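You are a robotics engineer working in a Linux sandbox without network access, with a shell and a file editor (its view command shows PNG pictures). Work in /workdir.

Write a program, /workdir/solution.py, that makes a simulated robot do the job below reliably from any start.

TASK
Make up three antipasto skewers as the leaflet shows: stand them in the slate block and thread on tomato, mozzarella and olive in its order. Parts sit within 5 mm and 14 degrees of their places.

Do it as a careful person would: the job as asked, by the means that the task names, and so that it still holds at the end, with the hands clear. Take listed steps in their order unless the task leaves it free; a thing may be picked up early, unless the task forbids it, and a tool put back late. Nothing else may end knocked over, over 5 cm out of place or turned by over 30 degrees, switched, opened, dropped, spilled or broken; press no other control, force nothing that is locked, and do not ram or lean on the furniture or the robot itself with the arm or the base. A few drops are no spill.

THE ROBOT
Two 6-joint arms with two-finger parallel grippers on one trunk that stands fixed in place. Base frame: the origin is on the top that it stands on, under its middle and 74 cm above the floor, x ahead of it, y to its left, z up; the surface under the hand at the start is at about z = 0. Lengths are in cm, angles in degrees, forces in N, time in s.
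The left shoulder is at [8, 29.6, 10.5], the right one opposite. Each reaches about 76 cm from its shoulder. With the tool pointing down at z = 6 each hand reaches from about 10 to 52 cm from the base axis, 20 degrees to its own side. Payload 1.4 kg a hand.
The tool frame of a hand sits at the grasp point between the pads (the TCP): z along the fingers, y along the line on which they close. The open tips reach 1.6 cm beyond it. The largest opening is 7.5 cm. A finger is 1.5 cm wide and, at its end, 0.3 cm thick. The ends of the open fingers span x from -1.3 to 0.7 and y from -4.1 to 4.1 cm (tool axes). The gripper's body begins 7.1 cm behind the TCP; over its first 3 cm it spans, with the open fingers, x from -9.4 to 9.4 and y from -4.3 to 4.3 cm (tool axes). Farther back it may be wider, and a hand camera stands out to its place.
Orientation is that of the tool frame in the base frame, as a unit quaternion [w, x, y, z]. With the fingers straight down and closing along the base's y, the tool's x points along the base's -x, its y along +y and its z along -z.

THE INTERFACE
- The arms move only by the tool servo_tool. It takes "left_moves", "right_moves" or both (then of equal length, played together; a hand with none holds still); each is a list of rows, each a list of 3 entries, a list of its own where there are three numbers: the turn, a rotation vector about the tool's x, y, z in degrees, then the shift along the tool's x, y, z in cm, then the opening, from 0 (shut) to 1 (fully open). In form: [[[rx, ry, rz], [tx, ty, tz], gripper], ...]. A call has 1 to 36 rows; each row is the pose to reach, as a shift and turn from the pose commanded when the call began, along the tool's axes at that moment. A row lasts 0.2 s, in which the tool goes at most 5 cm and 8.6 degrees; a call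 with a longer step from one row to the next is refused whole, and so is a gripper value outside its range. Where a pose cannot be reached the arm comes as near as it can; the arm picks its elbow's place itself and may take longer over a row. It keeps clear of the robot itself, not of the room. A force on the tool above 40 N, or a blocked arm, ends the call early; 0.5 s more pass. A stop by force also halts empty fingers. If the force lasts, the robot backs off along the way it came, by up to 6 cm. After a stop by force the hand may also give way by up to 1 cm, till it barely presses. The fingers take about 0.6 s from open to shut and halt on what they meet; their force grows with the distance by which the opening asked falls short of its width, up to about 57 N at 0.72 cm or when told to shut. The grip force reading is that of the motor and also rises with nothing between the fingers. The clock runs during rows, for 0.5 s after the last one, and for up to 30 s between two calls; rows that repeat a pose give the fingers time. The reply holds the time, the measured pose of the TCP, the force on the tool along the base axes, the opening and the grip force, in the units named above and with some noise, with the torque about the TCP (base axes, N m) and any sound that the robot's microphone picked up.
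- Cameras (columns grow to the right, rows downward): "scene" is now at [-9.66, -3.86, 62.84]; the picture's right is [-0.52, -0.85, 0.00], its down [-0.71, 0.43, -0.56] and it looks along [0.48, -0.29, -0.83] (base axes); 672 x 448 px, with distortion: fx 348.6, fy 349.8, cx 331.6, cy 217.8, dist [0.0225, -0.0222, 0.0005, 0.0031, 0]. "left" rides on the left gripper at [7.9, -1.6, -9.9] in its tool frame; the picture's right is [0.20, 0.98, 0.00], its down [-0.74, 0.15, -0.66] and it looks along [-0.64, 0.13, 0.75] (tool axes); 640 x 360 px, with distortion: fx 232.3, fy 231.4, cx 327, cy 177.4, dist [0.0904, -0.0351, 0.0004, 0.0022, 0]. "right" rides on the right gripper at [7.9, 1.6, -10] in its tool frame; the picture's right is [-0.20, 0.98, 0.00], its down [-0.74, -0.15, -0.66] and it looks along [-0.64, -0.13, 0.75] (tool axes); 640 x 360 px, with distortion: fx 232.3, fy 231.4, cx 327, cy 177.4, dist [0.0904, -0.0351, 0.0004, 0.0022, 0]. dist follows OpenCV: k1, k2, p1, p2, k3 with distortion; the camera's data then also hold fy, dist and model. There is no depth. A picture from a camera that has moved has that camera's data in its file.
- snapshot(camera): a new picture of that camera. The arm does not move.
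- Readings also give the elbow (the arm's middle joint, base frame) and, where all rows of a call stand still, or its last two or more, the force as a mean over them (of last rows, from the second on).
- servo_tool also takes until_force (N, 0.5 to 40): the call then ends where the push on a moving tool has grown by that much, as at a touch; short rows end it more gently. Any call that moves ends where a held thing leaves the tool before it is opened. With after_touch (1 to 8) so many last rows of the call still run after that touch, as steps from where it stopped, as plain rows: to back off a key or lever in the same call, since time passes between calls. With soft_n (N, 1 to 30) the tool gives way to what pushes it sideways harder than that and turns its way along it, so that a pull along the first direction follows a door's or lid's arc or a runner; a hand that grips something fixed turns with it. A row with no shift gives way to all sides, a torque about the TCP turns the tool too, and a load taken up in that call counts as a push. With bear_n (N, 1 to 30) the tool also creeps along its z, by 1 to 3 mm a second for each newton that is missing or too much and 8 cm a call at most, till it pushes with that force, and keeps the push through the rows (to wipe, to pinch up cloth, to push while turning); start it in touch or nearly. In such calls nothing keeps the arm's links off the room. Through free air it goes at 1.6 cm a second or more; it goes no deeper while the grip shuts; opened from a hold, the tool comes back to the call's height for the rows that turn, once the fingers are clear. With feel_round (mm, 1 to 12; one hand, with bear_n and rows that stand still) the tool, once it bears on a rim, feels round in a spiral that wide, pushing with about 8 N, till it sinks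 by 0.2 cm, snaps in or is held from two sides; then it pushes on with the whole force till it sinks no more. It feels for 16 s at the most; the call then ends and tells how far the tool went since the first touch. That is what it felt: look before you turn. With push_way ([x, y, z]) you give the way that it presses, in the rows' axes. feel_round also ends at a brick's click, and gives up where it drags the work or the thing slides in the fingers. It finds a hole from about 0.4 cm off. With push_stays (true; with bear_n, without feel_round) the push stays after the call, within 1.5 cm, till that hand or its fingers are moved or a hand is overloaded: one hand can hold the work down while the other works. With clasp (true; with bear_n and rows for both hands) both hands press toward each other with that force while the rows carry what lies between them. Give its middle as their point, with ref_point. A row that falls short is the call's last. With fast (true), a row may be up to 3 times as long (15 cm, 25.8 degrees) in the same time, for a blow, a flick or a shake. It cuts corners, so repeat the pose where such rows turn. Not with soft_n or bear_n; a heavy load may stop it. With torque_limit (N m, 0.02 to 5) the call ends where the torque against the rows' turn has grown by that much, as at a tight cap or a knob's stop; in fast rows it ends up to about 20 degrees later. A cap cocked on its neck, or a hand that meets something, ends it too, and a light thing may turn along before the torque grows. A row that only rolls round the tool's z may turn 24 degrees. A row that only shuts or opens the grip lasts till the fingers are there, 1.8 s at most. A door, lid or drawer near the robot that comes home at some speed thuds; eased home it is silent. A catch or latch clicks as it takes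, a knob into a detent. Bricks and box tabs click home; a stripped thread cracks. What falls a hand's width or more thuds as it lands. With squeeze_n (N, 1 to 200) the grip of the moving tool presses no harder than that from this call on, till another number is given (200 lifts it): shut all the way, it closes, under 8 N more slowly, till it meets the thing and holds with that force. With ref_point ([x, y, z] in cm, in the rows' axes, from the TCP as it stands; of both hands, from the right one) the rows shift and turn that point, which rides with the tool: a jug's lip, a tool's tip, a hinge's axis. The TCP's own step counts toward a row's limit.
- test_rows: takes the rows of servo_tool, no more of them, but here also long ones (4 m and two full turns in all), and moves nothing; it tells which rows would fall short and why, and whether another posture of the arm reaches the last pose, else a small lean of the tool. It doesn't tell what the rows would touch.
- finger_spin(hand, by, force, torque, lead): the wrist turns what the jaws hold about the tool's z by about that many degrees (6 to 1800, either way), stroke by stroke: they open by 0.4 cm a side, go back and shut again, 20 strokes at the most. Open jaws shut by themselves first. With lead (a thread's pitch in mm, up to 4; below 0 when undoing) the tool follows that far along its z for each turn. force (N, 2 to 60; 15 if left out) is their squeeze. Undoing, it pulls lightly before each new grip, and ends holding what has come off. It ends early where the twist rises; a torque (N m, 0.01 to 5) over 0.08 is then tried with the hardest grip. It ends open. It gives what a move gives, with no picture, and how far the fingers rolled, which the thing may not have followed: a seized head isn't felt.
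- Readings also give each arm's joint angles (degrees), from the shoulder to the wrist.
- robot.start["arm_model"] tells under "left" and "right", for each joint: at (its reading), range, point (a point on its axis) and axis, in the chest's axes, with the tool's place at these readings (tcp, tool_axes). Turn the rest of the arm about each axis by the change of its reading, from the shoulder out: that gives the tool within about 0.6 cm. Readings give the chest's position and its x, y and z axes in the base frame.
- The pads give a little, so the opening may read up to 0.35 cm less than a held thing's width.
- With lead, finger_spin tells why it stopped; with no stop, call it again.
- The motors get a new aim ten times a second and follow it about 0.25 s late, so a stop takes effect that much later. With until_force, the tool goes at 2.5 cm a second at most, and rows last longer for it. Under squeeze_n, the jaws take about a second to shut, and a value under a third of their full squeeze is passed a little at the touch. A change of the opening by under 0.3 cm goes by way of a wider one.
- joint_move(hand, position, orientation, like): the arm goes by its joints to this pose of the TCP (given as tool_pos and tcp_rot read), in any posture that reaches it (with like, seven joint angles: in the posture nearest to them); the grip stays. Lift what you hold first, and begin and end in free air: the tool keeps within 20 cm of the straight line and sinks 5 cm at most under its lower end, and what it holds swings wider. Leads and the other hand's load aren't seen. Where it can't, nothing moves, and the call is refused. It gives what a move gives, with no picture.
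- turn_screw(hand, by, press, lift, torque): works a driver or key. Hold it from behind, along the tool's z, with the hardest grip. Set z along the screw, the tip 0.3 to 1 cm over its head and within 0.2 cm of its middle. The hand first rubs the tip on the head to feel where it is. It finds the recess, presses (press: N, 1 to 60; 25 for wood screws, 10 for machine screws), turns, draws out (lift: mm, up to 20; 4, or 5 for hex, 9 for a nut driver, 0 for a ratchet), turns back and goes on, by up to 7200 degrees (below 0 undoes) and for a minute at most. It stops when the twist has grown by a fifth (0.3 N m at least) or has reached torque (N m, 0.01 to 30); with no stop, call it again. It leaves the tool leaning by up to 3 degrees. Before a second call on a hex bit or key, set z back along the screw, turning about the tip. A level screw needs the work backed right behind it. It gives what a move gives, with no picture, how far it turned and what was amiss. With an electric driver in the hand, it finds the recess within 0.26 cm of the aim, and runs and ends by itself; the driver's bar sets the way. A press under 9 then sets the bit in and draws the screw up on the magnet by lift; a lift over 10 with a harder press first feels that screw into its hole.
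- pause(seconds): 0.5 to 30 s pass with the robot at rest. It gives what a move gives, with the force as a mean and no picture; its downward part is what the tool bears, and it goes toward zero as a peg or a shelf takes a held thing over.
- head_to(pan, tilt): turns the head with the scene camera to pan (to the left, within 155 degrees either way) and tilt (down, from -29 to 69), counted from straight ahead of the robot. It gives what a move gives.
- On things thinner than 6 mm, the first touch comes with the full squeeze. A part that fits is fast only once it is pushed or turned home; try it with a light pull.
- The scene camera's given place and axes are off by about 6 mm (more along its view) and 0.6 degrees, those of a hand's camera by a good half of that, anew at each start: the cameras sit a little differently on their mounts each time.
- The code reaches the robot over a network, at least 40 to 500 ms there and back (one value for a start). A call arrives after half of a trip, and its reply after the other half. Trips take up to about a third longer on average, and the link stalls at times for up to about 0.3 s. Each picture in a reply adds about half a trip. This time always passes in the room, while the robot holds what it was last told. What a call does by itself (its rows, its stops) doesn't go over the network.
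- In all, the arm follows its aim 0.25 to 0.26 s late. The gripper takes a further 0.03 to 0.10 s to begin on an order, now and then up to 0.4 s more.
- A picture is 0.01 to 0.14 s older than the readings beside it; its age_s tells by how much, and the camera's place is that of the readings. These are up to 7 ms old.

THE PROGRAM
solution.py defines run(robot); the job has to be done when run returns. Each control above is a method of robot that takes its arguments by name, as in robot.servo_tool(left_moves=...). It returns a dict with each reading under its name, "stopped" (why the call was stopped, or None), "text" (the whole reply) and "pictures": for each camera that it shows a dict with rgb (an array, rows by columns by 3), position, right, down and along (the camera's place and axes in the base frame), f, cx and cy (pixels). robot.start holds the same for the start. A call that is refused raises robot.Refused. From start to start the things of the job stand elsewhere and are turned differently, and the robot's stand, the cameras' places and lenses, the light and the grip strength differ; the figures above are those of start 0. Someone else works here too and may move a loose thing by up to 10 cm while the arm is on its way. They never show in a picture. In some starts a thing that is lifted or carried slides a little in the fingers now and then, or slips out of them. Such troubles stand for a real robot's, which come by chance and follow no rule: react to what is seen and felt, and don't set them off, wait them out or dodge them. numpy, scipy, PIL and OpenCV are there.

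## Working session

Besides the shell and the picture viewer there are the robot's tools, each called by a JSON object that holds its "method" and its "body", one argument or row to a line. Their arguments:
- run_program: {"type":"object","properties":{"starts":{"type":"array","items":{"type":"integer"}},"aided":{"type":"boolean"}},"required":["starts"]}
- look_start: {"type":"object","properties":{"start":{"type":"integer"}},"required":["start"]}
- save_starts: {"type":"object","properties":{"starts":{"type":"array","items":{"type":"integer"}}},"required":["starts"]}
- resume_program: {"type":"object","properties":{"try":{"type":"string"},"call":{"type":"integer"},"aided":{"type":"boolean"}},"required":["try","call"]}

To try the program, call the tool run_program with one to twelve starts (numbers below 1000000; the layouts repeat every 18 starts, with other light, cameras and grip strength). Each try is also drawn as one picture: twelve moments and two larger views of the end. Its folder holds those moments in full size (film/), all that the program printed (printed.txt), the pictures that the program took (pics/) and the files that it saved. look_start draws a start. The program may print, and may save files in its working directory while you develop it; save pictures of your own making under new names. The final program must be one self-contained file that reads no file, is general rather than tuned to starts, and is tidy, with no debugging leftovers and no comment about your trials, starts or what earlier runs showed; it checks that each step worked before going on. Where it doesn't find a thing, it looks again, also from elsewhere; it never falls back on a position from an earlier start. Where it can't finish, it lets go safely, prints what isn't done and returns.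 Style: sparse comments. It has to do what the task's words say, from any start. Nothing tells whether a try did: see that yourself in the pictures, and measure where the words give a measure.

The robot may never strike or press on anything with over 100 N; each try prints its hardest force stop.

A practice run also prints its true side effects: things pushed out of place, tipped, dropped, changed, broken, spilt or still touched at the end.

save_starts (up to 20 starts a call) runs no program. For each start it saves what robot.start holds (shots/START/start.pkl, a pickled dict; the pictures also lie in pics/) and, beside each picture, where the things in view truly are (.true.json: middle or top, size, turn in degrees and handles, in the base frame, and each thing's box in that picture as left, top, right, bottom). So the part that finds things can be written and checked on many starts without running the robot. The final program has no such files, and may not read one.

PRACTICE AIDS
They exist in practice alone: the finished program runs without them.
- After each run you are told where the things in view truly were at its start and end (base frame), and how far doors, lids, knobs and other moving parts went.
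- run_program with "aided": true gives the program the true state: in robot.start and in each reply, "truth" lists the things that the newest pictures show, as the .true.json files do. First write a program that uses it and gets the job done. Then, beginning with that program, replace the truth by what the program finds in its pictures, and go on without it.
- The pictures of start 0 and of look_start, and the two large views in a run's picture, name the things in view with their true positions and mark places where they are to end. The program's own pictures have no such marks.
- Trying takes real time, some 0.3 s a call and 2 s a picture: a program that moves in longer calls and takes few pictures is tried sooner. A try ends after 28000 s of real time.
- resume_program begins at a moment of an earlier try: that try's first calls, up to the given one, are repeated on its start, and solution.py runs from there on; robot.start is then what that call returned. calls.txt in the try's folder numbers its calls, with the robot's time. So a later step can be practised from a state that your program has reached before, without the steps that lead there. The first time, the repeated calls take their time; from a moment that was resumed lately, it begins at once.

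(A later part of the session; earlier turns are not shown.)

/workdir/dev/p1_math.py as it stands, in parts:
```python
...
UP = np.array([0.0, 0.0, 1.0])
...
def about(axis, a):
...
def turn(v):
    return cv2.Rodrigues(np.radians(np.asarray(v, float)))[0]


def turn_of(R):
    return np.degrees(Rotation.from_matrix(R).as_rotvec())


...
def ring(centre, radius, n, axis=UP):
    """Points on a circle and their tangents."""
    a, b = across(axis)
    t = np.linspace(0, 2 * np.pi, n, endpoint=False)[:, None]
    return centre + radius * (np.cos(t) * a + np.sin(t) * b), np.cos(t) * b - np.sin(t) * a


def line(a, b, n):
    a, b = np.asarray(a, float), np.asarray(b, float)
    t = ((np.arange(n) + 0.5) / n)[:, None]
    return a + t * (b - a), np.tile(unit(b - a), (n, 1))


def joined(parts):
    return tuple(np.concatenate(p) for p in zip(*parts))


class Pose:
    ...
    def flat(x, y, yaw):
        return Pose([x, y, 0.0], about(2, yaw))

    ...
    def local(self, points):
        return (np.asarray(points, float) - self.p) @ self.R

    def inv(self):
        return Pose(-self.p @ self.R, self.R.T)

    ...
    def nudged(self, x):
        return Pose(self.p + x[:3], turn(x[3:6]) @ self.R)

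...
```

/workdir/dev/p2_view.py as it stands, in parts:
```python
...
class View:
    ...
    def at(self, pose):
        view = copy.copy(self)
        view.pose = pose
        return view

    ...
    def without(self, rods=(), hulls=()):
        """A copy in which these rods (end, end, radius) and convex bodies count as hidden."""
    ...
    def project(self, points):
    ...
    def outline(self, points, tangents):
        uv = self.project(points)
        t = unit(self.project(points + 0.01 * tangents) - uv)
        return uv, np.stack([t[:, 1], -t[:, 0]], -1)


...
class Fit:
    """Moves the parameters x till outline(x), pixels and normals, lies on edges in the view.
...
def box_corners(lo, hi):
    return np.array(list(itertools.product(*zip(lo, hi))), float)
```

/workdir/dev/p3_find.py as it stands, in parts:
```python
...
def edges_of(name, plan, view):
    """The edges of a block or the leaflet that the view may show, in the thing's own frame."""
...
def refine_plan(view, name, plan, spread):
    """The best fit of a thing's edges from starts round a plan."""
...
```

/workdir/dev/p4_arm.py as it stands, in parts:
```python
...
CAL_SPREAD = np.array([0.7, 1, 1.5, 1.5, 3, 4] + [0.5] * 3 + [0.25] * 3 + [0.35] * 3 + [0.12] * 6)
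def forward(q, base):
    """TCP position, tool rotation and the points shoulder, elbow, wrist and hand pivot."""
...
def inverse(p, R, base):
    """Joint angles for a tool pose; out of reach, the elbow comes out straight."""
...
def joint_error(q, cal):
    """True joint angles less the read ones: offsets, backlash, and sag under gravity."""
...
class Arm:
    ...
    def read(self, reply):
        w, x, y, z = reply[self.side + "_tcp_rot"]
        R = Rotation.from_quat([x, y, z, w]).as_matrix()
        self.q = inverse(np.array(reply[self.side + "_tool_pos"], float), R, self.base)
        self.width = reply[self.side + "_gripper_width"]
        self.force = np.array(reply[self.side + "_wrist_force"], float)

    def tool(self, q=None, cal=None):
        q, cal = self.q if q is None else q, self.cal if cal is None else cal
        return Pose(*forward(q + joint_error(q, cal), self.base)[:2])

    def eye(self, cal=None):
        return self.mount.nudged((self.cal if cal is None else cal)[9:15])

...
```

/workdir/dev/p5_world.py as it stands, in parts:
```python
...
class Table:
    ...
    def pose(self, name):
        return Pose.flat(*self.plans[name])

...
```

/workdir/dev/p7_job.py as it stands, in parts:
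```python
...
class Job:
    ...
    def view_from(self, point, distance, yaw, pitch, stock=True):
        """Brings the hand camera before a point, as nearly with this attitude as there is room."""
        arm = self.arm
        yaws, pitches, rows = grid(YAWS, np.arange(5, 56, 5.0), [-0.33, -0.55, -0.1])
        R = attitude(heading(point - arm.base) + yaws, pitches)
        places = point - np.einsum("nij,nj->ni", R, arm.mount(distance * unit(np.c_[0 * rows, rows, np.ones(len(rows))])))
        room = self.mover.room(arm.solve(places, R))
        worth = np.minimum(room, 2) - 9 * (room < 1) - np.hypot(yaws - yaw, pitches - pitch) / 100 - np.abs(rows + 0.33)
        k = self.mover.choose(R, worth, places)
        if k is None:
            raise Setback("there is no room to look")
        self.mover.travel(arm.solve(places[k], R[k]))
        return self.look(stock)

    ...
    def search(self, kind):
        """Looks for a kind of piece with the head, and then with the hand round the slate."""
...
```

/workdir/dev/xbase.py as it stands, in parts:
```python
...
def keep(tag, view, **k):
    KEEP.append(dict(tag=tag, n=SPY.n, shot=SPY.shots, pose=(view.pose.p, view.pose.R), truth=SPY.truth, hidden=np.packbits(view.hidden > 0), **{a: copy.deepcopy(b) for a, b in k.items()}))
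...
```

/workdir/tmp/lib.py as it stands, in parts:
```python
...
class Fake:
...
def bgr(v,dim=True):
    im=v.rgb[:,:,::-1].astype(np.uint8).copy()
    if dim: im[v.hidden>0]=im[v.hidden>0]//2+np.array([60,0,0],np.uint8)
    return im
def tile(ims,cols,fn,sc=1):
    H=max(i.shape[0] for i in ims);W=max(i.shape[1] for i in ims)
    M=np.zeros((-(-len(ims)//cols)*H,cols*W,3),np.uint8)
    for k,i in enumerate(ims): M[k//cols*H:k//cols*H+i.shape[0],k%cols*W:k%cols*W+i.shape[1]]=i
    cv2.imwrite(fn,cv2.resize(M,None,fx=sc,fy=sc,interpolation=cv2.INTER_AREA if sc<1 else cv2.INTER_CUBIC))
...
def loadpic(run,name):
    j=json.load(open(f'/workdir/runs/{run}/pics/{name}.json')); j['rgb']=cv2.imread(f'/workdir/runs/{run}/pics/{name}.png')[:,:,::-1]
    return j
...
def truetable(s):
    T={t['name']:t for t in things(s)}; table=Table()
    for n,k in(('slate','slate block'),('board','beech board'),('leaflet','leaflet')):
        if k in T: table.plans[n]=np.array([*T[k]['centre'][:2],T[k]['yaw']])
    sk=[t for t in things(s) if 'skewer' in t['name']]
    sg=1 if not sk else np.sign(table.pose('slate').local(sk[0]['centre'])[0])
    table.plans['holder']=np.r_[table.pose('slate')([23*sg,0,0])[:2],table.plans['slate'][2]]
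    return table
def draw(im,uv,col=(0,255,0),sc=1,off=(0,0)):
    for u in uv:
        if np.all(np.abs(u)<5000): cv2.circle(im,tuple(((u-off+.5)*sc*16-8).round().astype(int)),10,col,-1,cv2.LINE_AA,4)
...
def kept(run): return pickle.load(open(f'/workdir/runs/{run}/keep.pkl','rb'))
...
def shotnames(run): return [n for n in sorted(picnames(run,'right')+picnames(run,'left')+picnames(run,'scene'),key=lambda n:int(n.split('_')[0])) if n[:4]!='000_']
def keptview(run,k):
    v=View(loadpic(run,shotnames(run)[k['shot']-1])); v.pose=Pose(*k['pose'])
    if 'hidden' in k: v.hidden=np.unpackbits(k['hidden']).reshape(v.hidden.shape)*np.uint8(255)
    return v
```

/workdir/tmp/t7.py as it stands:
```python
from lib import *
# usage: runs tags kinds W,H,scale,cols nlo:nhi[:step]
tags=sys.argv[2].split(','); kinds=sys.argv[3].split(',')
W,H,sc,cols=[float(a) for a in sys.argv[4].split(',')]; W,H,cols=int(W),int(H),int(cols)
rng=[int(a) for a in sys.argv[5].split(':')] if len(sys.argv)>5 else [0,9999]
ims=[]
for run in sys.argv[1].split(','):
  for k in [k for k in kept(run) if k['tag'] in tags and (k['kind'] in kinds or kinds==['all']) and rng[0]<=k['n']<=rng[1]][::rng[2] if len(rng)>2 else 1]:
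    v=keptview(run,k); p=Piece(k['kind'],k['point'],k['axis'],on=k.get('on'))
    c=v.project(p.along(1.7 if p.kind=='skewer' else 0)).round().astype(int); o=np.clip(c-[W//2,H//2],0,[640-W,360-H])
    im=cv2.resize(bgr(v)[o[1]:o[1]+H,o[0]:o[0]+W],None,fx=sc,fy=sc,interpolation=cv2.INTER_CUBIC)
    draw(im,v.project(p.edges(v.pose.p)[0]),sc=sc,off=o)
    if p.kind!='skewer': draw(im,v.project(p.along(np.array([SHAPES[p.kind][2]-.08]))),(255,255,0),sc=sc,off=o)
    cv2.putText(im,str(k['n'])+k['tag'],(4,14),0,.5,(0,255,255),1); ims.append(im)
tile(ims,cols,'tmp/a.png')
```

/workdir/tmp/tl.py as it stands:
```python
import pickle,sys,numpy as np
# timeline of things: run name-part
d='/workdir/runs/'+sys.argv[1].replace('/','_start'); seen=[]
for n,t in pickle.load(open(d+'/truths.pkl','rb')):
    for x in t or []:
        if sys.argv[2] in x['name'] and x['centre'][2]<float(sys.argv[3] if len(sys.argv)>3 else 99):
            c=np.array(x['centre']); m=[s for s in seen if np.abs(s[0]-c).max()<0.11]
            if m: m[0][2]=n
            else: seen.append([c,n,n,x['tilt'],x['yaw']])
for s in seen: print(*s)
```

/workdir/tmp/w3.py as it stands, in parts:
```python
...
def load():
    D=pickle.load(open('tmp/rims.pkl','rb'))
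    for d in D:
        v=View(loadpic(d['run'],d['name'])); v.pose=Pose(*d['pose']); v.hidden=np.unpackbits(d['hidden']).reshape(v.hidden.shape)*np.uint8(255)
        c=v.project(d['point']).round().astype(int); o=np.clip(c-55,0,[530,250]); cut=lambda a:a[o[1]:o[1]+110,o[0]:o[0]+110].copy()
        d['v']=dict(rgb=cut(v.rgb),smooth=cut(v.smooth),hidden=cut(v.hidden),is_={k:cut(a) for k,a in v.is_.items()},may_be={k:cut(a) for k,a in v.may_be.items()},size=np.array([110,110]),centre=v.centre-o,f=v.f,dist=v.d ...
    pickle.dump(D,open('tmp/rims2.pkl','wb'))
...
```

```bash
cd /workdir && cat > tmp/x5.py <<'EOF'
from lib import *
import re
for d in sorted(glob.glob('runs/01[589]_start*')+glob.glob('runs/02*_start*')):
    run=os.path.basename(d)
    if not os.path.exists(d+'/keep.pkl'): continue
    txt=open(d+'/out.txt').read(); A=re.findall(r'audit slate \[(.*?)\]',txt)
    if len(A)<8: continue
    g=np.array(A[len(A)//2].split(),float); head=re.search(r'find slate \[.*?\] \S+ \[(.*?)\]',txt).group(1)
    s=int(run.split('start')[1]); true=truetable(s%18).plans['slate']
    side='left' if s%18 in (5,6,17) else 'right'; j0=json.load(open(f'{d}/pics/000_{side}.json')) if os.path.exists(f'{d}/pics/000_{side}.json') else None
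    arm=Arm(Fake(s%18),side); D=[]
    for k in kept(run):
        if k['tag']=='held' and k['kind']!='skewer' and 15<k['point'][2]<18:
            j=json.load(open(f'{d}/pics/{shotnames(run)[k["shot"]-1]}.json')); u,_,vt=np.linalg.svd(np.array([j['right'],j['down'],j['along']]).T); read=Pose(j['position'],u@vt)@arm.mount.inv()
            D.append(np.r_[k['tool'][0]-read.p,turn_of(k['tool'][1]@read.R.T)])
    if D: D=np.median(D,0); print(run,'head err',np.array(head.split(),float)[:2]-true[:2],'gauge',g,'true tcp off',D[:3]-np.r_[g,0],'turn',D[3:])
EOF
PYTHONPATH=$PYTHONPATH:tmp python3 tmp/x5.py; PYTHONPATH=$PYTHONPATH:tmp python3 - <<'EOF'
from lib import *
ims=[]
for run,i in (('021_start112',0),('021_start112',2),('021_start112',3),('021_start112',4)):
    v=View(loadpic(run,shotnames(run)[i])); c=v.project(np.array([9.,-29.6,4])).astype(int); o=np.clip(c-[70,60],0,[672-140,448-120])
    ims.append(cv2.resize(bgr(v)[o[1]:o[1]+120,o[0]:o[0]+140],None,fx=3,fy=3,interpolation=cv2.INTER_CUBIC))
run='021_start112'
for n in (455,466,477,500):
    T=pickle.load(open(f'/workdir/runs/{run}/truths.pkl','rb')); i=int(np.argmin([abs(a-n) for a,_ in T])); v=View(loadpic(run,shotnames(run)[i])); ims.append(cv2.resize(bgr(v),(420,236)))
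tile(ims,4,'tmp/a.png')
EOF
```

```text
015_start0 head err [-1.55  0.1 ] gauge [0.23 0.06] true tcp off [-0.03 -0.04 -0.08] turn [ 1.27 -0.23  3.63]
015_start2 head err [-0.71 -0.27] gauge [0.32 0.18] true tcp off [-0.24  0.12 -0.04] turn [ 1.56 -0.37 -3.97]
015_start6 head err [-0.78 -0.04] gauge [-0.36  0.13] true tcp off [-0.25 -0.12  0.05] turn [0.23 1.   1.09]
015_start9 head err [-0.02 -0.25] gauge [ 1.3  -0.22] true tcp off [-0.08  0.11  0.26] turn [-0.5  -3.49  4.41]
018_start1 head err [0.64 0.38] gauge [0.39 0.19] true tcp off [-0.06  0.04  0.04] turn [ 0.79 -1.32  0.51]
019_start0 head err [-1.54  0.09] gauge [0.19 0.08] true tcp off [-0.09 -0.01  0.01] turn [ 1.57 -0.21  3.72]
019_start2 head err [-0.71 -0.27] gauge [0.24 0.15] true tcp off [-0.03  0.15 -0.05] turn [ 1.52 -0.82 -4.17]
019_start5 head err [0.81 0.57] gauge [-0.52  0.56] true tcp off [-0.07  0.16 -0.2 ] turn [ 2.35  0.94 -1.12]
019_start7 head err [0.95 0.26] gauge [0.35 0.36] true tcp off [-0.58  0.34 -0.25] turn [2.26 0.92 1.15]
020_start2 head err [-0.72 -0.26] gauge [0.31 0.13] true tcp off [-0.13  0.17 -0.05] turn [ 1.49 -0.67 -4.16]
021_start108 head err [0.71 0.07] gauge [0.28 0.22] true tcp off [-0.3   0.17  0.06] turn [ 1.08 -0.18  4.26]
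021_start111 head err [ 0.29 -0.06] gauge [0.48 0.04] true tcp off [-0.15 -0.01  0.05] turn [ 0.96 -0.86 -2.92]
021_start112 head err [ 0.08 -0.23] gauge [0.95 0.04] true tcp off [-0.11  0.37  0.33] turn [ 1.52 -1.94 -0.32]
021_start113 head err [-0.83  0.45] gauge [-0.6  0.3] true tcp off [-0.03  0.22 -0.26] turn [ 1.74  1.09 -1.07]
021_start114 head err [-0.93  0.75] gauge [-0.33  0.14] true tcp off [-0.2   0.18 -0.04] turn [0.29 1.09 1.33]
021_start115 head err [-0.13 -0.07] gauge [0.09 0.17] true tcp off [ 0.02  0.25 -0.11] turn [ 2.31 -0.12  0.27]
021_start118 head err [-0.11  0.19] gauge [-0.51 -0.11] true tcp off [-0.11 -0.09 -0.09] turn [-1.15  0.75  3.18]
021_start120 head err [ 0.4  -0.18] gauge [-1.86 -0.6 ] true tcp off [-0.07 -0.38 -0.6 ] turn [-3.43  3.73  3.59]
021_start125 head err [-0.43  0.01] gauge [ 0.95 -0.04] true tcp off [ 0.04 -0.07  0.18] turn [-1.9  -2.28 -0.11]
```

View /workdir/tmp/a.png

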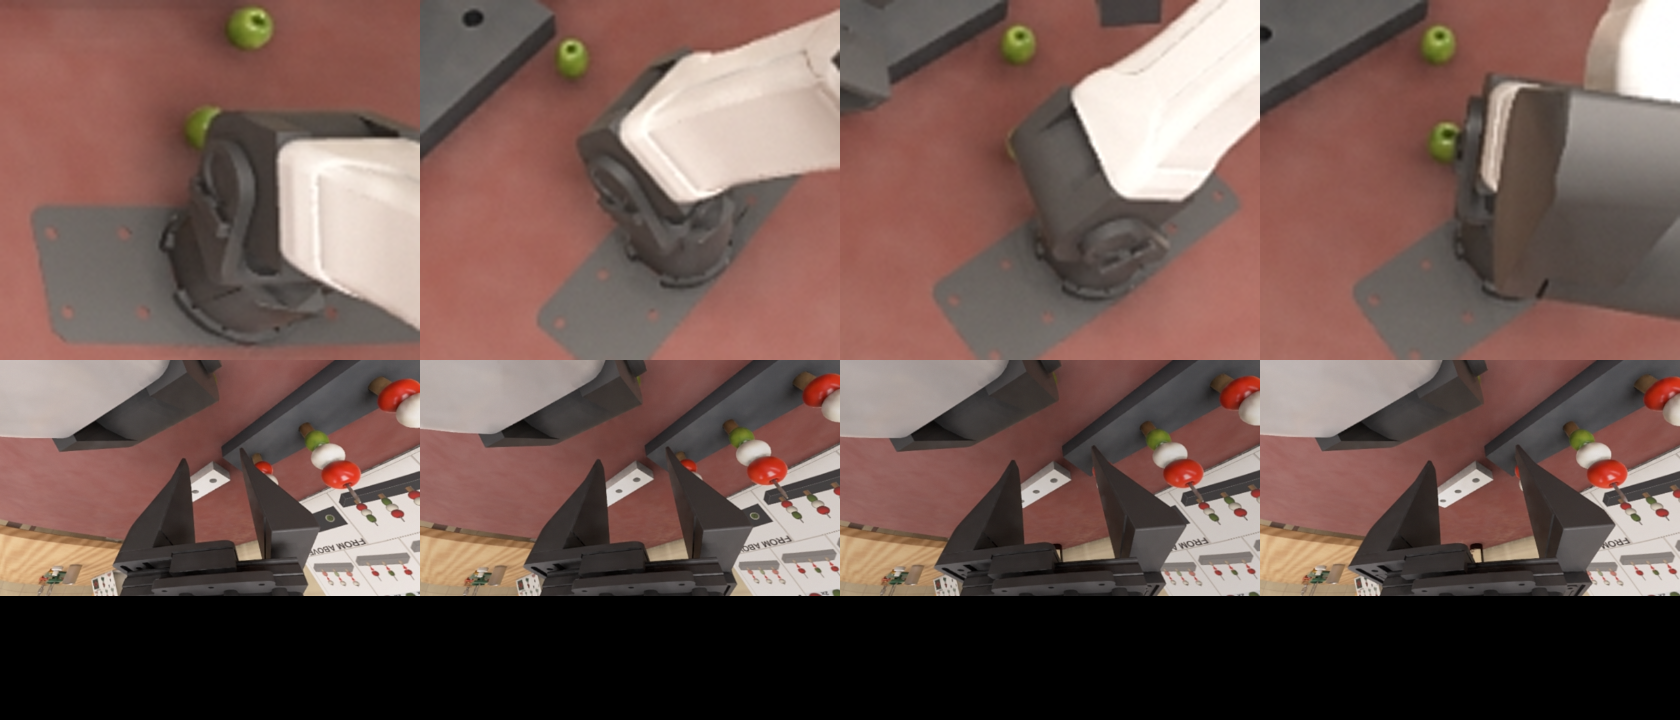

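```bash
cd /workdir && cat > tmp/x6.py <<'EOF'
from lib import *
import re
out={}
for run in ('021_start120','015_start9','021_start112','021_start125','021_start115','021_start113'):
    d='runs/'+run; txt=open(d+'/out.txt').read(); A=re.findall(r'audit slate \[(.*?)\] (\S+)',txt)
    g=np.r_[np.array(A[len(A)//2][0].split(),float),float(A[len(A)//2][1])]
    s=int(run.split('start')[1]); tt=truetable(s%18); side='left' if s%18 in (5,6,17) else 'right'; arm=Arm(Fake(s%18),side); D=[]
    tt.plans['holder']=np.r_[tt.pose('slate')([23*np.sign(tt.pose('slate').local(kept(run)[0]['point'])[0]),0,0])[:2],tt.plans['slate'][2]]
    G=tt.pose('slate')@Pose.flat(*(tt.plans['slate']+g)).inv(); done=set()
    for k in kept(run):
        if k['shot'] in done: continue
        done.add(k['shot']); v=keptview(run,k); name=shotnames(run)[k['shot']-1]
        read=View(loadpic(run,name)).pose@arm.mount.inv(); v.pose=G@v.pose
        rods=[(np.array(t['centre']),np.array(t['centre']),1.7) for t in k['truth'] if any(a in t['name'] for a in('tomato','ball','pitted'))]+[(np.array(t['centre'])-6*UP,np.array(t['centre'])+6.7*UP,.7) for t in k['truth'] if 'skewer' in t['name']]
        c=v.without(rods); P,T=joined([(tt.pose(n)(a),b@tt.pose(n).R.T) for n in ('slate','holder') for a,b in [edges_of(n,tt.plans[n],v)]])
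        fit=Fit(c,lambda x:c.at(v.pose.nudged(x)).outline(P,T),np.zeros(6),[.5]*3+[1]*3,(4,3,2,2))
        if fit.count>70 and fit.share>.85: p=v.pose.nudged(fit.x); D.append((inverse(read.p,read.R,arm.base),p.p,p.R,fit.cov))
    out[run]=(s,side,D); print(run,len(D),flush=True)
pickle.dump(out,open('tmp/poses.pkl','wb'))
EOF
PYTHONPATH=$PYTHONPATH:tmp python3 tmp/x6.py
cat > tmp/x7.py <<'EOF'
from lib import *
for run,(s,side,D) in pickle.load(open('tmp/poses.pkl','rb')).items():
    arm=Arm(Fake(s%18),side); Q=np.array([d[0] for d in D]); P=np.array([d[1] for d in D]); RR=np.array([d[2] for d in D])
    W=np.array([np.linalg.cholesky(np.linalg.inv(d[3]*4+np.diag([.05**2]*3+[.15**2]*3))).T for d in D])
    print(run,'q range',Q.min(0).round(),Q.max(0).round())
    for name,sp in (('joints',np.r_[CAL_SPREAD[:15],[1e-3]*3]),('wide',np.r_[[4]*6,CAL_SPREAD[6:15],[1e-3]*3]),('tcp rot',np.r_[[.4]*6,CAL_SPREAD[6:15],[4]*3])):
        def res(e):
            x=e*sp; cal=np.r_[x[:15],np.zeros(6)]; p,R,_=forward(Q+joint_error(Q,cal),arm.base); R=R@turn(x[15:]); m=arm.eye(cal)
            dp=p+R@m.p-P; dr=np.degrees(Rotation.from_matrix(R@m.R@np.swapaxes(RR,1,2)).as_rotvec())
            return np.r_[e,np.einsum('nij,nj->ni',W,np.c_[dp,dr]).ravel()]
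        r=least_squares(res,np.zeros(18)); print('  %-8s'%name,round(2*r.cost/len(D),1),(r.x*sp).round(1))
EOF
PYTHONPATH=$PYTHONPATH:tmp python3 tmp/x7.py
```

```text
021_start120 51
015_start9 46
021_start112 47
021_start125 38
021_start115 22
021_start113 29
021_start120 q range [-14. -46.  73.  41. -13. -70.] [ 94.  32. 141.  73.  21.  53.]
  joints   45.5 [ 1.1  2.8 -2.7  4.3 -1.7 -3.8 -1.6  2.2 -2.  -0.7 -0.1  0.7  0.3 -0.4 -0.   0.  -0.  -0. ]
  wide     45.1 [ 1.1  2.9 -2.8  4.4 -1.7 -3.8 -1.6  2.3 -2.  -0.7 -0.1  0.7  0.3 -0.4 -0.   0.  -0.  -0. ]
  tcp rot  48.8 [ 1.1  2.6 -1.7  3.3 -1.5 -0.1 -1.4  1.9 -1.5 -0.8 -0.4  0.4  0.1 -0.2  0.   0.3 -0.  -3.8]
015_start9 q range [-16. -33.  78.  43.  -3.  -5.] [ 62.  21. 131.  76.   2.  25.]
  joints   10.6 [-2.1 -0.9  1.4 -3.   1.7 -5.9  0.5 -1.6  1.4  1.3  1.5 -0.6  0.8 -0.7 -0.6  0.  -0.  -0. ]
  wide     10.3 [-2.2 -1.   1.6 -3.1  1.8 -5.9  0.6 -1.6  1.4  1.3  1.5 -0.6  0.8 -0.6 -0.6  0.  -0.  -0. ]
  tcp rot  11.1 [-2.1 -0.4  0.4 -1.4  1.5  0.1  0.3 -1.5  1.4  1.   1.  -0.5 -0.3  0.2 -0.3  0.7 -2.  -6.3]
021_start112 q range [-33. -39. 100.  55. -13. -52.] [ 72.  13. 147.  82.  15.  63.]
  joints   15.4 [-0.1  0.8 -0.2 -1.8  0.6  0.5  1.6 -2.3  2.3  0.7 -0.  -0.  -0.5 -1.   0.1 -0.  -0.   0. ]
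  wide     15.4 [-0.1  0.8 -0.2 -1.8  0.6  0.5  1.6 -2.3  2.3  0.7 -0.  -0.  -0.5 -1.   0.1 -0.  -0.   0. ]
  tcp rot  15.6 [-0.1  0.8 -0.4 -1.5  0.6  0.   1.6 -2.3  2.2  0.5  0.1 -0.1 -0.   0.1  0.  -0.5 -1.2  0.5]
021_start125 q range [-65. -34.  97.  24. -28. -46.] [ 37.  23. 152.  77.  23.  -0.]
  joints   21.8 [ 1.2 -2.8  3.6 -3.1 -1.7  1.   1.6 -0.8  0.7 -0.6 -0.6 -0.7 -0.  -0.1  0.3 -0.   0.   0. ]
  wide     21.3 [ 1.2 -2.9  3.8 -3.2 -1.7  1.1  1.7 -0.8  0.7 -0.7 -0.6 -0.7 -0.  -0.   0.3 -0.   0.   0. ]
  tcp rot  25.4 [ 1.  -2.   2.5 -2.  -1.4 -0.1  1.2 -0.6  0.3 -0.5 -0.5 -0.5  0.1 -0.3  0.2  0.  -0.5  1.1]
021_start115 q range [  2. -39. 114.  55.  -7.  -0.] [ 75. -24. 134.  80.  -2.  13.]
  joints   13.1 [-1.2 -1.1  0.1  0.3  2.  -0.9 -1.1  0.2  0.1 -0.2  0.3  0.3 -0.1 -0.2 -0.1  0.  -0.  -0. ]
  wide     12.8 [-1.6 -1.3  0.2  0.4  2.2 -1.2 -1.1  0.2  0.1 -0.3  0.4  0.3 -0.  -0.2 -0.2  0.  -0.  -0. ]
  tcp rot  13.9 [-0.5 -0.7 -0.1  0.2  0.9  0.1 -1.4 -0.   0.1 -0.1  0.3  0.2 -0.1  0.  -0.1 -0.8 -0.2 -0.3]
021_start113 q range [-66. -23. 104.  41.  -3.  -2.] [ 21.  -3. 132.  70.  -1.  -1.]
  joints   15.3 [-3.2  0.2 -0.1  1.   3.  -0.6 -1.5  0.2  0.1 -0.5  0.8  0.3  0.1  0.2 -0.3  0.   0.  -0. ]
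  wide     14.4 [-3.7  0.3 -0.2  1.   3.2 -1.  -1.6  0.2  0.  -0.5  1.   0.3  0.1  0.2 -0.4  0.   0.  -0. ]
  tcp rot  16.8 [-2.3 -0.1  0.1  0.   0.7  0.2 -1.3  0.2  0.  -0.2  1.   0.3 -0.3  0.  -0.3 -1.6  1.1 -0. ]
```

{"method": "save_starts", "body": {
  "starts": [112,113,115,118,120,125]
}}

```text
shots/112: start.pkl, pics/000_scene.true.json, pics/000_right.true.json, pics/000_left.true.json
shots/113: start.pkl, pics/000_scene.true.json, pics/000_right.true.json, pics/000_left.true.json
shots/115: start.pkl, pics/000_scene.true.json, pics/000_right.true.json, pics/000_left.true.json
shots/118: start.pkl, pics/000_scene.true.json, pics/000_right.true.json, pics/000_left.true.json
shots/120: start.pkl, pics/000_scene.true.json, pics/000_right.true.json, pics/000_left.true.json
shots/125: start.pkl, pics/000_scene.true.json, pics/000_right.true.json, pics/000_left.true.json
```

```bash
cd /workdir && sed -i 's/Fake(s%18)/Fake(s)/' tmp/x6.py tmp/x7.py && PYTHONPATH=$PYTHONPATH:tmp python3 tmp/x6.py >/dev/null; cat > tmp/x7.py <<'EOF'
from lib import *
for run,(s,side,D) in pickle.load(open('tmp/poses.pkl','rb')).items():
    arm=Arm(Fake(s),side); Q=np.array([d[0] for d in D]); P=np.array([d[1] for d in D]); RR=np.array([d[2] for d in D])
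    W=np.array([np.linalg.cholesky(np.linalg.inv(d[3]*4+np.diag([.05**2]*3+[.15**2]*3))).T for d in D])
    print(run)
    for name,sp in (('wide',np.r_[[4]*6,CAL_SPREAD[6:15],[.05,.05,.3]]),('nosag',np.r_[[4]*6,[.01]*3,CAL_SPREAD[9:15],[.05,.05,.3]])):
        def res(e):
            x=e*sp; cal=np.r_[x[:15],np.zeros(6)]; p,R,_=forward(Q+joint_error(Q,cal),arm.base); m=arm.eye(cal)
            c=truetable(s%18).pose('slate').p if 0 else np.array([33,arm.base[1],0]); G=Pose(c+[x[15],x[16],0],about(2,x[17]))@Pose(-c,np.eye(3))
            dp=p+R@m.p-G(P); dr=np.degrees(Rotation.from_matrix(R@m.R@np.swapaxes(G.R@RR,1,2)).as_rotvec())
            return np.r_[e,np.einsum('nij,nj->ni',W,np.c_[dp,dr]).ravel()]
        r=least_squares(res,np.zeros(18)); cal=np.r_[(r.x*sp)[:15],np.zeros(6)]
        print('  %-6s'%name,round(2*r.cost/len(D),1),(r.x*sp).round(1),'start off',arm.tool(cal=cal).p-arm.tool().p)
EOF
PYTHONPATH=$PYTHONPATH:tmp python3 tmp/x7.py
```

```text
021_start120
  wide   21.6 [ 1.2  1.  -0.5  4.  -1.6 -4.3 -0.6  0.7 -0.3 -0.4  0.1  0.6  0.3 -0.4 -0.1 -1.1 -0.   0.7] start off [-1.41 -0.13  0.18]
  nosag  22.9 [ 1.1  0.4  0.3  3.6 -1.4 -4.4 -0.   0.   0.  -0.5  0.1  0.6  0.5 -0.1 -0.1 -1.2 -0.   0.7] start off [-1.57 -0.13  0.04]
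015_start9
  wide   6.5 [-1.1 -0.9  1.2 -3.   1.5 -5.6  0.4 -1.1  1.   1.   1.  -0.5  0.7 -0.4 -0.4  0.5 -0.   0.5] start off [ 0.81 -0.67 -0.26]
  nosag  7.3 [-1.1 -0.3  0.2 -2.6  1.5 -5.6  0.  -0.  -0.   1.2  1.  -0.5  0.7 -0.5 -0.4  0.5 -0.   0.5] start off [ 1.   -0.66 -0.12]
021_start112
  wide   8.8 [-0.4  0.8 -0.4 -1.8  0.9  0.3  1.2 -1.7  1.6  0.3  0.1  0.1 -0.3 -0.9 -0.   0.6  0.  -0.1] start off [ 0.96  0.04 -0.76]
  nosag  10.8 [-0.4  0.9 -1.2 -1.4  1.1  0.4  0.  -0.   0.   0.4  0.1  0.1 -0.  -0.9 -0.   0.6  0.  -0.2] start off [ 1.08  0.14 -0.18]
021_start125
  wide   10.9 [ 1.  -1.3  1.8 -3.  -1.6  0.7  0.5 -0.4  0.3 -0.4 -0.4 -0.5 -0.1  0.2  0.2  0.5 -0.   0.3] start off [ 0.09  0.51 -0.23]
  nosag  11.2 [ 0.8 -1.2  1.4 -2.8 -1.4  0.5  0.  -0.  -0.  -0.4 -0.3 -0.5  0.1  0.1  0.2  0.6 -0.   0.3] start off [ 0.17  0.52 -0.07]
021_start115
  wide   11.5 [-1.3 -1.2  0.6 -0.3  2.1 -0.5 -1.2  0.1 -0.  -0.3  0.3  0.1  0.1 -0.  -0.2  0.   0.  -0.4] start off [-0.26  0.09  0.55]
  nosag  11.8 [-1.5 -1.1  0.8 -0.3  2.3 -0.7 -0.   0.   0.  -0.4  0.4  0.1  0.2  0.1 -0.2  0.   0.  -0.4] start off [-0.39  0.14  0.13]
021_start113
  wide   9.5 [-2.3 -0.2  0.3  1.   2.6  0.3 -1.2  0.1 -0.  -0.3  0.3  0.2  0.   0.1 -0.1 -0.4  0.  -0.2] start off [ 0.03 -0.48  0.2 ]
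  nosag  9.9 [-2.3 -1.   1.1  1.   2.5  0.3 -0.   0.  -0.  -0.6  0.3  0.2 -0.   0.3 -0.1 -0.4  0.  -0.2] start off [-0.16 -0.73  0.18]
```

```bash
cd /workdir && cat > tmp/x7.py <<'EOF'
from lib import *
for run,(s,side,D) in pickle.load(open('tmp/poses.pkl','rb')).items():
    arm=Arm(Fake(s),side); Q=np.array([d[0] for d in D]); P=np.array([d[1] for d in D]); RR=np.array([d[2] for d in D])
    W=np.array([np.linalg.cholesky(np.linalg.inv(d[3]*4+np.diag([.05**2]*3+[.15**2]*3))).T for d in D])
    print(run)
    for name,sp in (('xy',np.r_[[3]*6,CAL_SPREAD[6:15],[3,3,.001,.3]]),('xyz',np.r_[[3]*6,CAL_SPREAD[6:15],[3,3,3,.3]]),('tight',np.r_[.5,.5,.5,3,3,4,CAL_SPREAD[6:15],[3,3,3,.3]])):
        def res(e):
            x=e*sp; cal=np.r_[x[:15],np.zeros(6)]; p,R,_=forward(Q+joint_error(Q,cal),arm.base+x[15:18]); m=arm.eye(cal)
            c=np.array([33,arm.base[1],0]); G=Pose(c,about(2,x[18]))@Pose(-c,np.eye(3))
            dp=p+R@m.p-G(P); dr=np.degrees(Rotation.from_matrix(R@m.R@np.swapaxes(G.R@RR,1,2)).as_rotvec())
            return np.r_[e,np.einsum('nij,nj->ni',W,np.c_[dp,dr]).ravel()]
        r=least_squares(res,np.zeros(19)); x=r.x*sp; cal=np.r_[x[:15],np.zeros(6)]
        print('  %-6s'%name,round(2*r.cost/len(D),2),x[:6].round(1),x[6:9].round(1),x[9:15].round(1),x[15:18].round(1),'start off',arm.tool(cal=cal).p+x[15:18]-arm.tool().p)
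EOF
PYTHONPATH=$PYTHONPATH:tmp python3 tmp/x7.py
```

```text
021_start120
  xy     3.76 [ 0.3 -0.5  1.1  3.7 -1.6 -4.5] [ 0.2 -0.5  0.8] [-0.2  0.2  0.5  0.3 -0.4 -0.2] [ 2.   0.4 -0. ] start off [ 0.05 -0.25  0.18]
  xyz    3.58 [ 0.3 -0.4  0.8  4.1 -1.6 -4.5] [ 0.2 -0.5  0.4] [-0.3  0.2  0.2  0.3 -0.3 -0.2] [ 2.   0.5 -0.5] start off [-0.02 -0.22 -0.14]
  tight  3.62 [ 0.2 -0.4  0.7  4.2 -1.6 -4.6] [ 0.1 -0.4  0.3] [-0.3  0.2  0.2  0.3 -0.4 -0.1] [ 2.   0.5 -0.5] start off [-0.02 -0.23 -0.13]
015_start9
  xy     1.06 [-0.3 -0.6  0.3 -2.9  0.8 -4.6] [ 0.2  0.1 -0.1] [ 0.4  0.5 -0.2  0.4 -0.  -0.2] [-1.4  0.1  0. ] start off [-0.28 -0.15 -0.07]
  xyz    1.03 [-0.3 -0.6  0.5 -3.1  0.8 -4.5] [0.2 0.2 0.1] [ 0.4  0.5 -0.1  0.4 -0.  -0.2] [-1.4  0.1  0.2] start off [-0.26 -0.16  0.04]
  tight  1.05 [-0.2 -0.4  0.3 -3.   0.8 -4.6] [0.1 0.2 0. ] [ 0.5  0.5 -0.1  0.4 -0.  -0.2] [-1.4  0.1  0.2] start off [-0.22 -0.14  0.02]
021_start112
  xy     4.47 [-0.4  0.9 -0.4 -2.   1.1  0.2] [ 0.9 -1.2  1.1] [-0.   0.1  0.1 -0.1 -0.9 -0. ] [-0.9 -0.1 -0. ] start off [ 0.11  0.02 -0.71]
  xyz    4.45 [-0.4  0.9 -0.5 -1.9  1.1  0.2] [ 0.9 -1.2  1. ] [-0.   0.1 -0.1 -0.1 -0.9 -0. ] [-0.9 -0.1 -0.2] start off [ 0.1   0.03 -0.85]
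  tight  4.54 [-0.3  0.8 -0.4 -1.9  1.1  0.3] [ 0.9 -1.3  1.1] [-0.1  0.1 -0.1 -0.1 -0.9 -0. ] [-0.9 -0.1 -0.1] start off [ 0.1   0.05 -0.85]
021_start125
  xy     6.33 [ 0.5 -0.6  0.7 -2.8 -1.4  0.6] [ 0.  -0.2  0.3] [-0.3 -0.3 -0.4  0.   0.3  0.1] [-0.8  0.1  0. ] start off [-0.35  0.85 -0.08]
  xyz    6.3 [ 0.5 -0.7  1.  -3.  -1.4  0.6] [ 0.1 -0.2  0.4] [-0.3 -0.3 -0.3  0.1  0.3  0.1] [-0.8  0.1  0.2] start off [-0.37  0.87 -0.02]
  tight  6.41 [ 0.4 -0.5  0.6 -2.8 -1.4  0.5] [-0.1 -0.2  0.3] [-0.2 -0.2 -0.3  0.   0.2  0.1] [-0.8  0.2  0. ] start off [-0.25  0.93 -0.06]
021_start115
  xy     11.37 [-0.7 -1.1  0.6 -0.3  2.  -0.4] [-1.2  0.1 -0. ] [-0.3  0.3  0.1  0.1  0.  -0.1] [-0.  -0.2  0. ] start off [-0.01 -0.04  0.54]
  xyz    11.37 [-0.7 -1.1  0.6 -0.3  2.  -0.4] [-1.2  0.1 -0. ] [-0.3  0.3  0.1  0.1  0.  -0.1] [-0.  -0.2  0. ] start off [-0.01 -0.04  0.54]
  tight  11.56 [-0.3 -0.7  0.1 -0.3  1.8 -0.1] [-1.3  0.1  0. ] [-0.2  0.2  0.1 -0.  -0.  -0.1] [-0.1 -0.3 -0.1] start off [ 0.24 -0.14  0.4 ]
021_start113
  xy     5.13 [-0.7 -0.7  0.9  1.   1.9  1.4] [-0.8  0.  -0. ] [-0.2 -0.3  0.1 -0.1  0.1  0.1] [ 0.8 -0.2  0. ] start off [ 0.14 -0.61  0.12]
  xyz    5.13 [-0.7 -0.7  1.   0.9  1.9  1.4] [-0.8  0.  -0. ] [-0.2 -0.3  0.1 -0.1  0.1  0.1] [ 0.8 -0.2  0.1] start off [ 0.14 -0.61  0.19]
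  tight  5.25 [-0.4 -0.4  0.4  1.2  1.9  1.5] [-1.   0.2 -0. ] [-0.1 -0.3  0.1 -0.1  0.   0.1] [ 0.8 -0.3 -0. ] start off [ 0.12 -0.51  0.15]
```

```bash
cd /workdir && PYTHONPATH=$PYTHONPATH:tmp python3 - <<'EOF'
from lib import *
ims=[]
for run,s in (('021_start120',120),('021_start112',112),('021_start125',125)):
    f=Fake(s); tt=truetable(s)
    for side in ('left','right'):
        a=Arm(f,side); print(s,side,a.base,a.q,f.start[side+'_joint angles'])
    v=View(loadpic(run,shotnames(run)[0])); fit=refine_plan(v,'slate',tt.plans['slate'],1.5); print(fit.count,fit.x-tt.plans['slate'])
    for side in ('left','right'):
        a=Arm(f,side); c=v.project(a.base*[1,1,.3]).astype(int); o=np.clip(c-[70,60],0,[672-140,448-120])
        im=cv2.resize(bgr(v)[o[1]:o[1]+120,o[0]:o[0]+140],None,fx=3,fy=3,interpolation=cv2.INTER_CUBIC)
        C=box_corners([-3.75,-10.25,0],[3.75,10.25,0])[[0,2,6,4]]+a.base*[1,1,0]
        draw(im,v.project(np.r_[joined([line(p,q,14) for p,q in zip(C,np.roll(C,1,0))])[0],ring(a.base*[1,1,0],3.75,24)[0]]),sc=3,off=o); ims.append(im)
tile(ims[::2]+ims[1::2],3,'tmp/a.png')
EOF
```

```text
120 left [ 6.  30.  10.5] [-11.83  24.92  74.03  81.49  -0.68 -11.6 ] [11.8, 24.9, 0.0, 74.1, 81.5, 89.3, 11.7]
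120 right [  6.  -30.   10.5] [ 0.42 25.87 73.86 80.95  0.47  0.99] [0.4, 25.9, 0.0, 73.9, 80.9, 89.4, 1.0]
134 [ 0.06 -0.63 -0.05]
112 left [ 6.  30.  10.5] [-0.53 25.24 74.46 80.63 -0.58 -0.64] [0.6, 25.1, 0.0, 74.6, 80.5, 89.4, 0.6]
112 right [  6.  -30.   10.5] [ 0.49 25.95 72.93 82.84  0.59  0.71] [0.5, 25.9, 0.0, 73.0, 82.8, 89.4, 0.7]
136 [-0.26 -0.57 -0.19]
125 left [ 6.  30.  10.5] [62.2  22.04 80.75 76.59  0.07 61.74] [-62.1, 22.0, 0.0, 80.9, 76.5, 90.1, -61.8]
125 right [  6.  -30.   10.5] [11.76 25.25 74.26 81.04  0.71 12.79] [11.8, 25.3, 0.0, 74.2, 81.0, 89.3, 12.8]
134 [-0.46  0.04  0.54]
```

View /workdir/tmp/a.png

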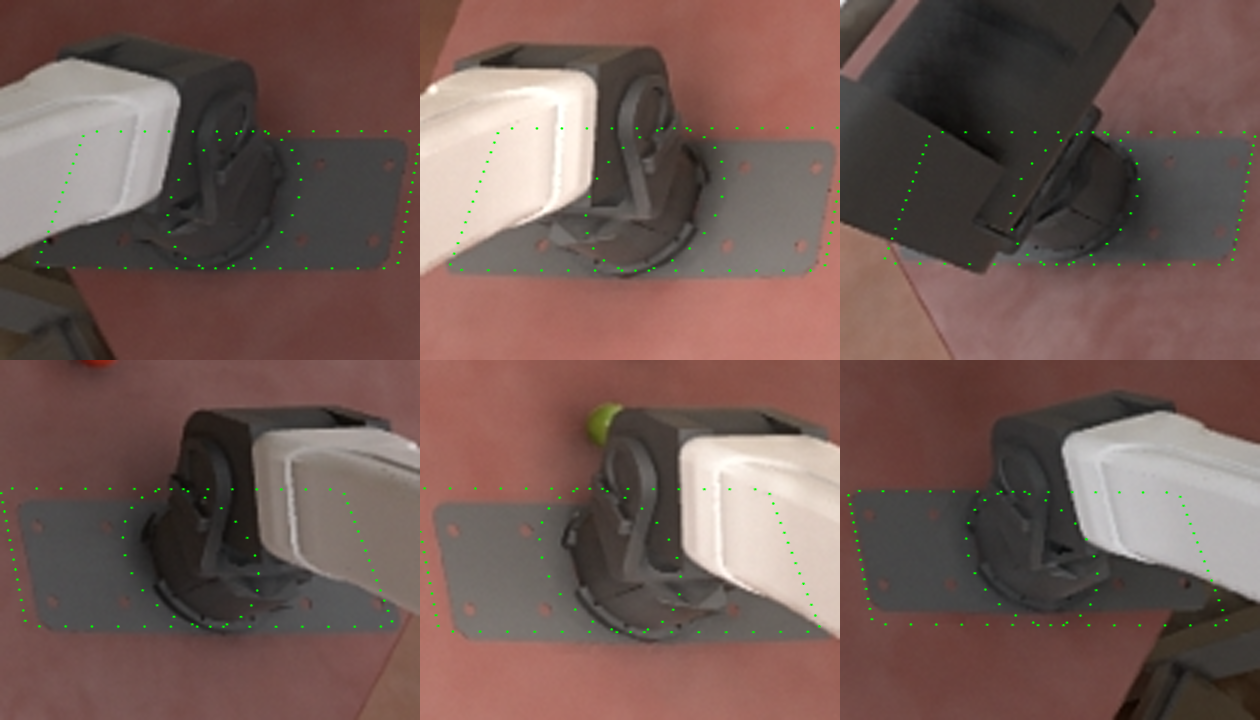

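```bash
cd /workdir && awk '$1>=208 && $1<=362' runs/021_start125/out.txt | cut -c1-180 | grep -v -E "sight|anchor|searched|audit|align|lowered|there" | head -50; python3 tmp/tl.py 021/125 ball 4; PYTHONPATH=$PYTHONPATH:tmp python3 tmp/t7.py 021_start125 examine,track,held mozzarella 90,90,1.8,9 208:362
```

```text
209   regard mozzarella 1.0 15 moved [ 0.    0.   -0.01] depth -0.02 at [-0.12  0.03  0.61] 2.74
211   regard mozzarella 1.0 15 moved [-0.    0.   -0.01] depth -0.03 at [-0.12  0.03  0.6 ] 2.74
211 onto False -2.3717510036957297 [ 1.1 -0.5  1.6] (array([31.2, 21.9, 13.3]), 1)
215 PLACED mozzarella 0
218 examine mozzarella True [39.25 44.61  1.27] [-0.61 -0.78  0.13] 0.84 [-0. -0.  1.] (array([38.3, 44.6,  1.4]), 96)
219   grasp mozzarella [39.25 44.61  1.27] lean -45.0 pitch 45.0 yaw 29.0 2.17
221 track mozzarella 30 36 True [ 0.11  0.18 -0.09] [39.16 44.58  1.42] 0.0 (array([38.3, 44.6,  1.4]), 96)
223 track mozzarella 23 36 True [ 0.59  1.04 -0.35] [39.96 45.97  1.16] 0.0 (array([38.3, 44.6,  1.4]), 96)
223 SETBACK something is in the way of the mozzarella
234 examine mozzarella True [67.42 49.05  1.33] [-0.03  0.04  1.  ] 0.8 [-0. -0.  1.] (array([66.1, 49. ,  1.3]), 0)
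235   grasp mozzarella [67.42 49.05  1.33] lean 45.0 pitch 45.0 yaw 0.0 2.02
237 track mozzarella 12 36 False [ 0.47 -0.07  0.09] [68.11 49.07  1.35] 0.0 (array([66.1, 49. ,  1.3]), 0)
237 SETBACK the mozzarella is no longer where it was
249 examine mozzarella True [39.29 44.62  1.27] [-0.64 -0.75  0.14] 0.84 [-0. -0.  1.] (array([38.3, 44.6,  1.4]), 96)
250   grasp mozzarella [39.29 44.62  1.27] lean -45.0 pitch 45.0 yaw 26.0 2.18
252 track mozzarella 20 36 True [ 0.53  0.76 -0.34] [39.7  45.34  1.17] 0.0 (array([38.3, 44.6,  1.4]), 96)
254 track mozzarella 21 36 True [ 0.59  0.89 -0.29] [39.98 45.82  1.22] 0.0 (array([38.3, 44.6,  1.4]), 96)
254 SETBACK something is in the way of the mozzarella
265 examine mozzarella True [67.45 49.03  1.33] [-0.05  0.09  1.  ] 0.76 [-0. -0.  1.] (array([66.1, 49. ,  1.3]), 0)
266   grasp mozzarella [67.45 49.03  1.33] lean 45.0 pitch 45.0 yaw 0.0 2.02
268 track mozzarella 11 36 False [-0.38 -0.34  0.16] [67.25 48.76  1.42] 0.0 (array([66.1, 49. ,  1.3]), 0)
268 SETBACK the mozzarella is no longer where it was
280 examine mozzarella True [67.45 49.06  1.3 ] [-0.05  0.07  1.  ] 0.75 [-0. -0.  1.] (array([66.1, 49. ,  1.3]), 0)
281   grasp mozzarella [67.45 49.06  1.3 ] lean 45.0 pitch 45.0 yaw 0.0 2.0
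283 track mozzarella 32 36 True [-0.64 -0.26  0.15] [67.32 49.01  1.41] 0.0 (array([66.1, 49. ,  1.3]), 0)
285 track mozzarella 34 36 True [-0.71 -0.31  0.13] [67.22 48.94  1.39] 0.0 (array([66.1, 49. ,  1.3]), 0)
291   regard mozzarella 0.93 13 moved [ 0.04  0.16 -0.07] depth -0.06 at [-0.2   0.07  0.65] 2.77
292 parking 4.59 [29.91 34.45  1.58] [-0.01  0.    1.  ] [-0.7   0.   -0.71]
296 SLID mozzarella 9 14 12 13 [-0.07  0.03  0.28] 1.0
296   regard mozzarella 0.92 12 moved [-0.17  0.06 -0.23] depth 0.02 at [-0.37  0.13  0.42] 2.77
304 examine mozzarella True [30.55 34.89  1.18] [-0.07 -0.01  1.  ] 1.45 [ 0. -0.  1.] (array([29.6, 35. ,  1.3]), 0)
305   grasp mozzarella [30.55 34.89  1.18] lean 20.0 pitch 20.0 yaw 0.0 2.16
307 track mozzarella 34 36 True [ 0.2   0.07 -0.23] [30.47 34.59  1.03] 0.0 (array([29.6, 35. ,  1.3]), 0)
309 track mozzarella 36 36 True [ 0.08  0.03 -0.07] [30.6  34.87  1.19] 0.0 (array([29.6, 35. ,  1.3]), 0)
314   regard mozzarella 1.0 17 moved [ 0.07  0.07 -0.13] depth -0.13 at [-0.09  0.08  0.56] 2.9
319   regard mozzarella 1.0 17 moved [ 0.02 -0.    0.01] depth -0.01 at [-0.07  0.08  0.57] 2.9
323   regard mozzarella 1.0 17 moved [ 0.  0. -0.] depth -0.01 at [-0.07  0.08  0.57] 2.9
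325   regard mozzarella 1.0 17 moved [-0.    0.01 -0.01] depth -0.02 at [-0.08  0.09  0.56] 2.9
325 onto False -2.4683146860825484 [ 2.  -0.9  1.3] (array([36.4, 27.3, 13.2]), 1)
329 PLACED mozzarella 1
332 examine mozzarella True [39.27 44.6   1.27] [-0.58 -0.8   0.15] 1.21 [-0. -0.  1.] (array([38.3, 44.6,  1.4]), 96)
333   grasp mozzarella [39.27 44.6   1.27] lean -50.0 pitch 40.0 yaw 31.0 2.08
335 track mozzarella 27 36 True [ 0.2   0.34 -0.23] [39.1  44.38  1.28] 0.0 (array([38.3, 44.6,  1.4]), 96)
337 track mozzarella 20 36 True [ 0.42  0.72 -0.35] [39.66 45.35  1.16] 0.0 (array([38.3, 44.6,  1.4]), 96)
341   regard mozzarella 0.87 13 moved [ 0.3   0.23 -0.41] depth -0.48 at [0.05 0.15 0.37] 2.71
342 parking 3.26 [30.75 35.14  1.63] [ 0.01 -0.18  0.98] [ 0.77 -0.01 -0.64]
345   regard mozzarella 1.0 16 moved [ 0.04 -0.03 -0.03] depth -0.1 at [0.09 0.12 0.34] 2.71
353 examine mozzarella True [30.58 35.01  1.19] [-0.03 -0.01  1.  ] 1.3 [ 0. -0.  1.] (array([29.6, 35.1,  1.3]), 180)
354   grasp mozzarella [30.58 35.01  1.19] lean 20.0 pitch 20.0 yaw 0.0 2.16
356 track mozzarella 35 36 True [ 0.1   0.03 -0.11] [30.65 35.04  1.15] 0.0 (array([29.6, 35.1,  1.3]), 180)
[66.1 49.   1.3] 4 285 0 -179.0
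[29.4 34.9  1.3] 4 193 0 166.0
[38.3 44.6  1.4] 4 337 96 -51.0
[65.7 48.8  3.4] 291 291 2 179.0
[29.6 35.   1.3] 304 358 0 -167.0
```

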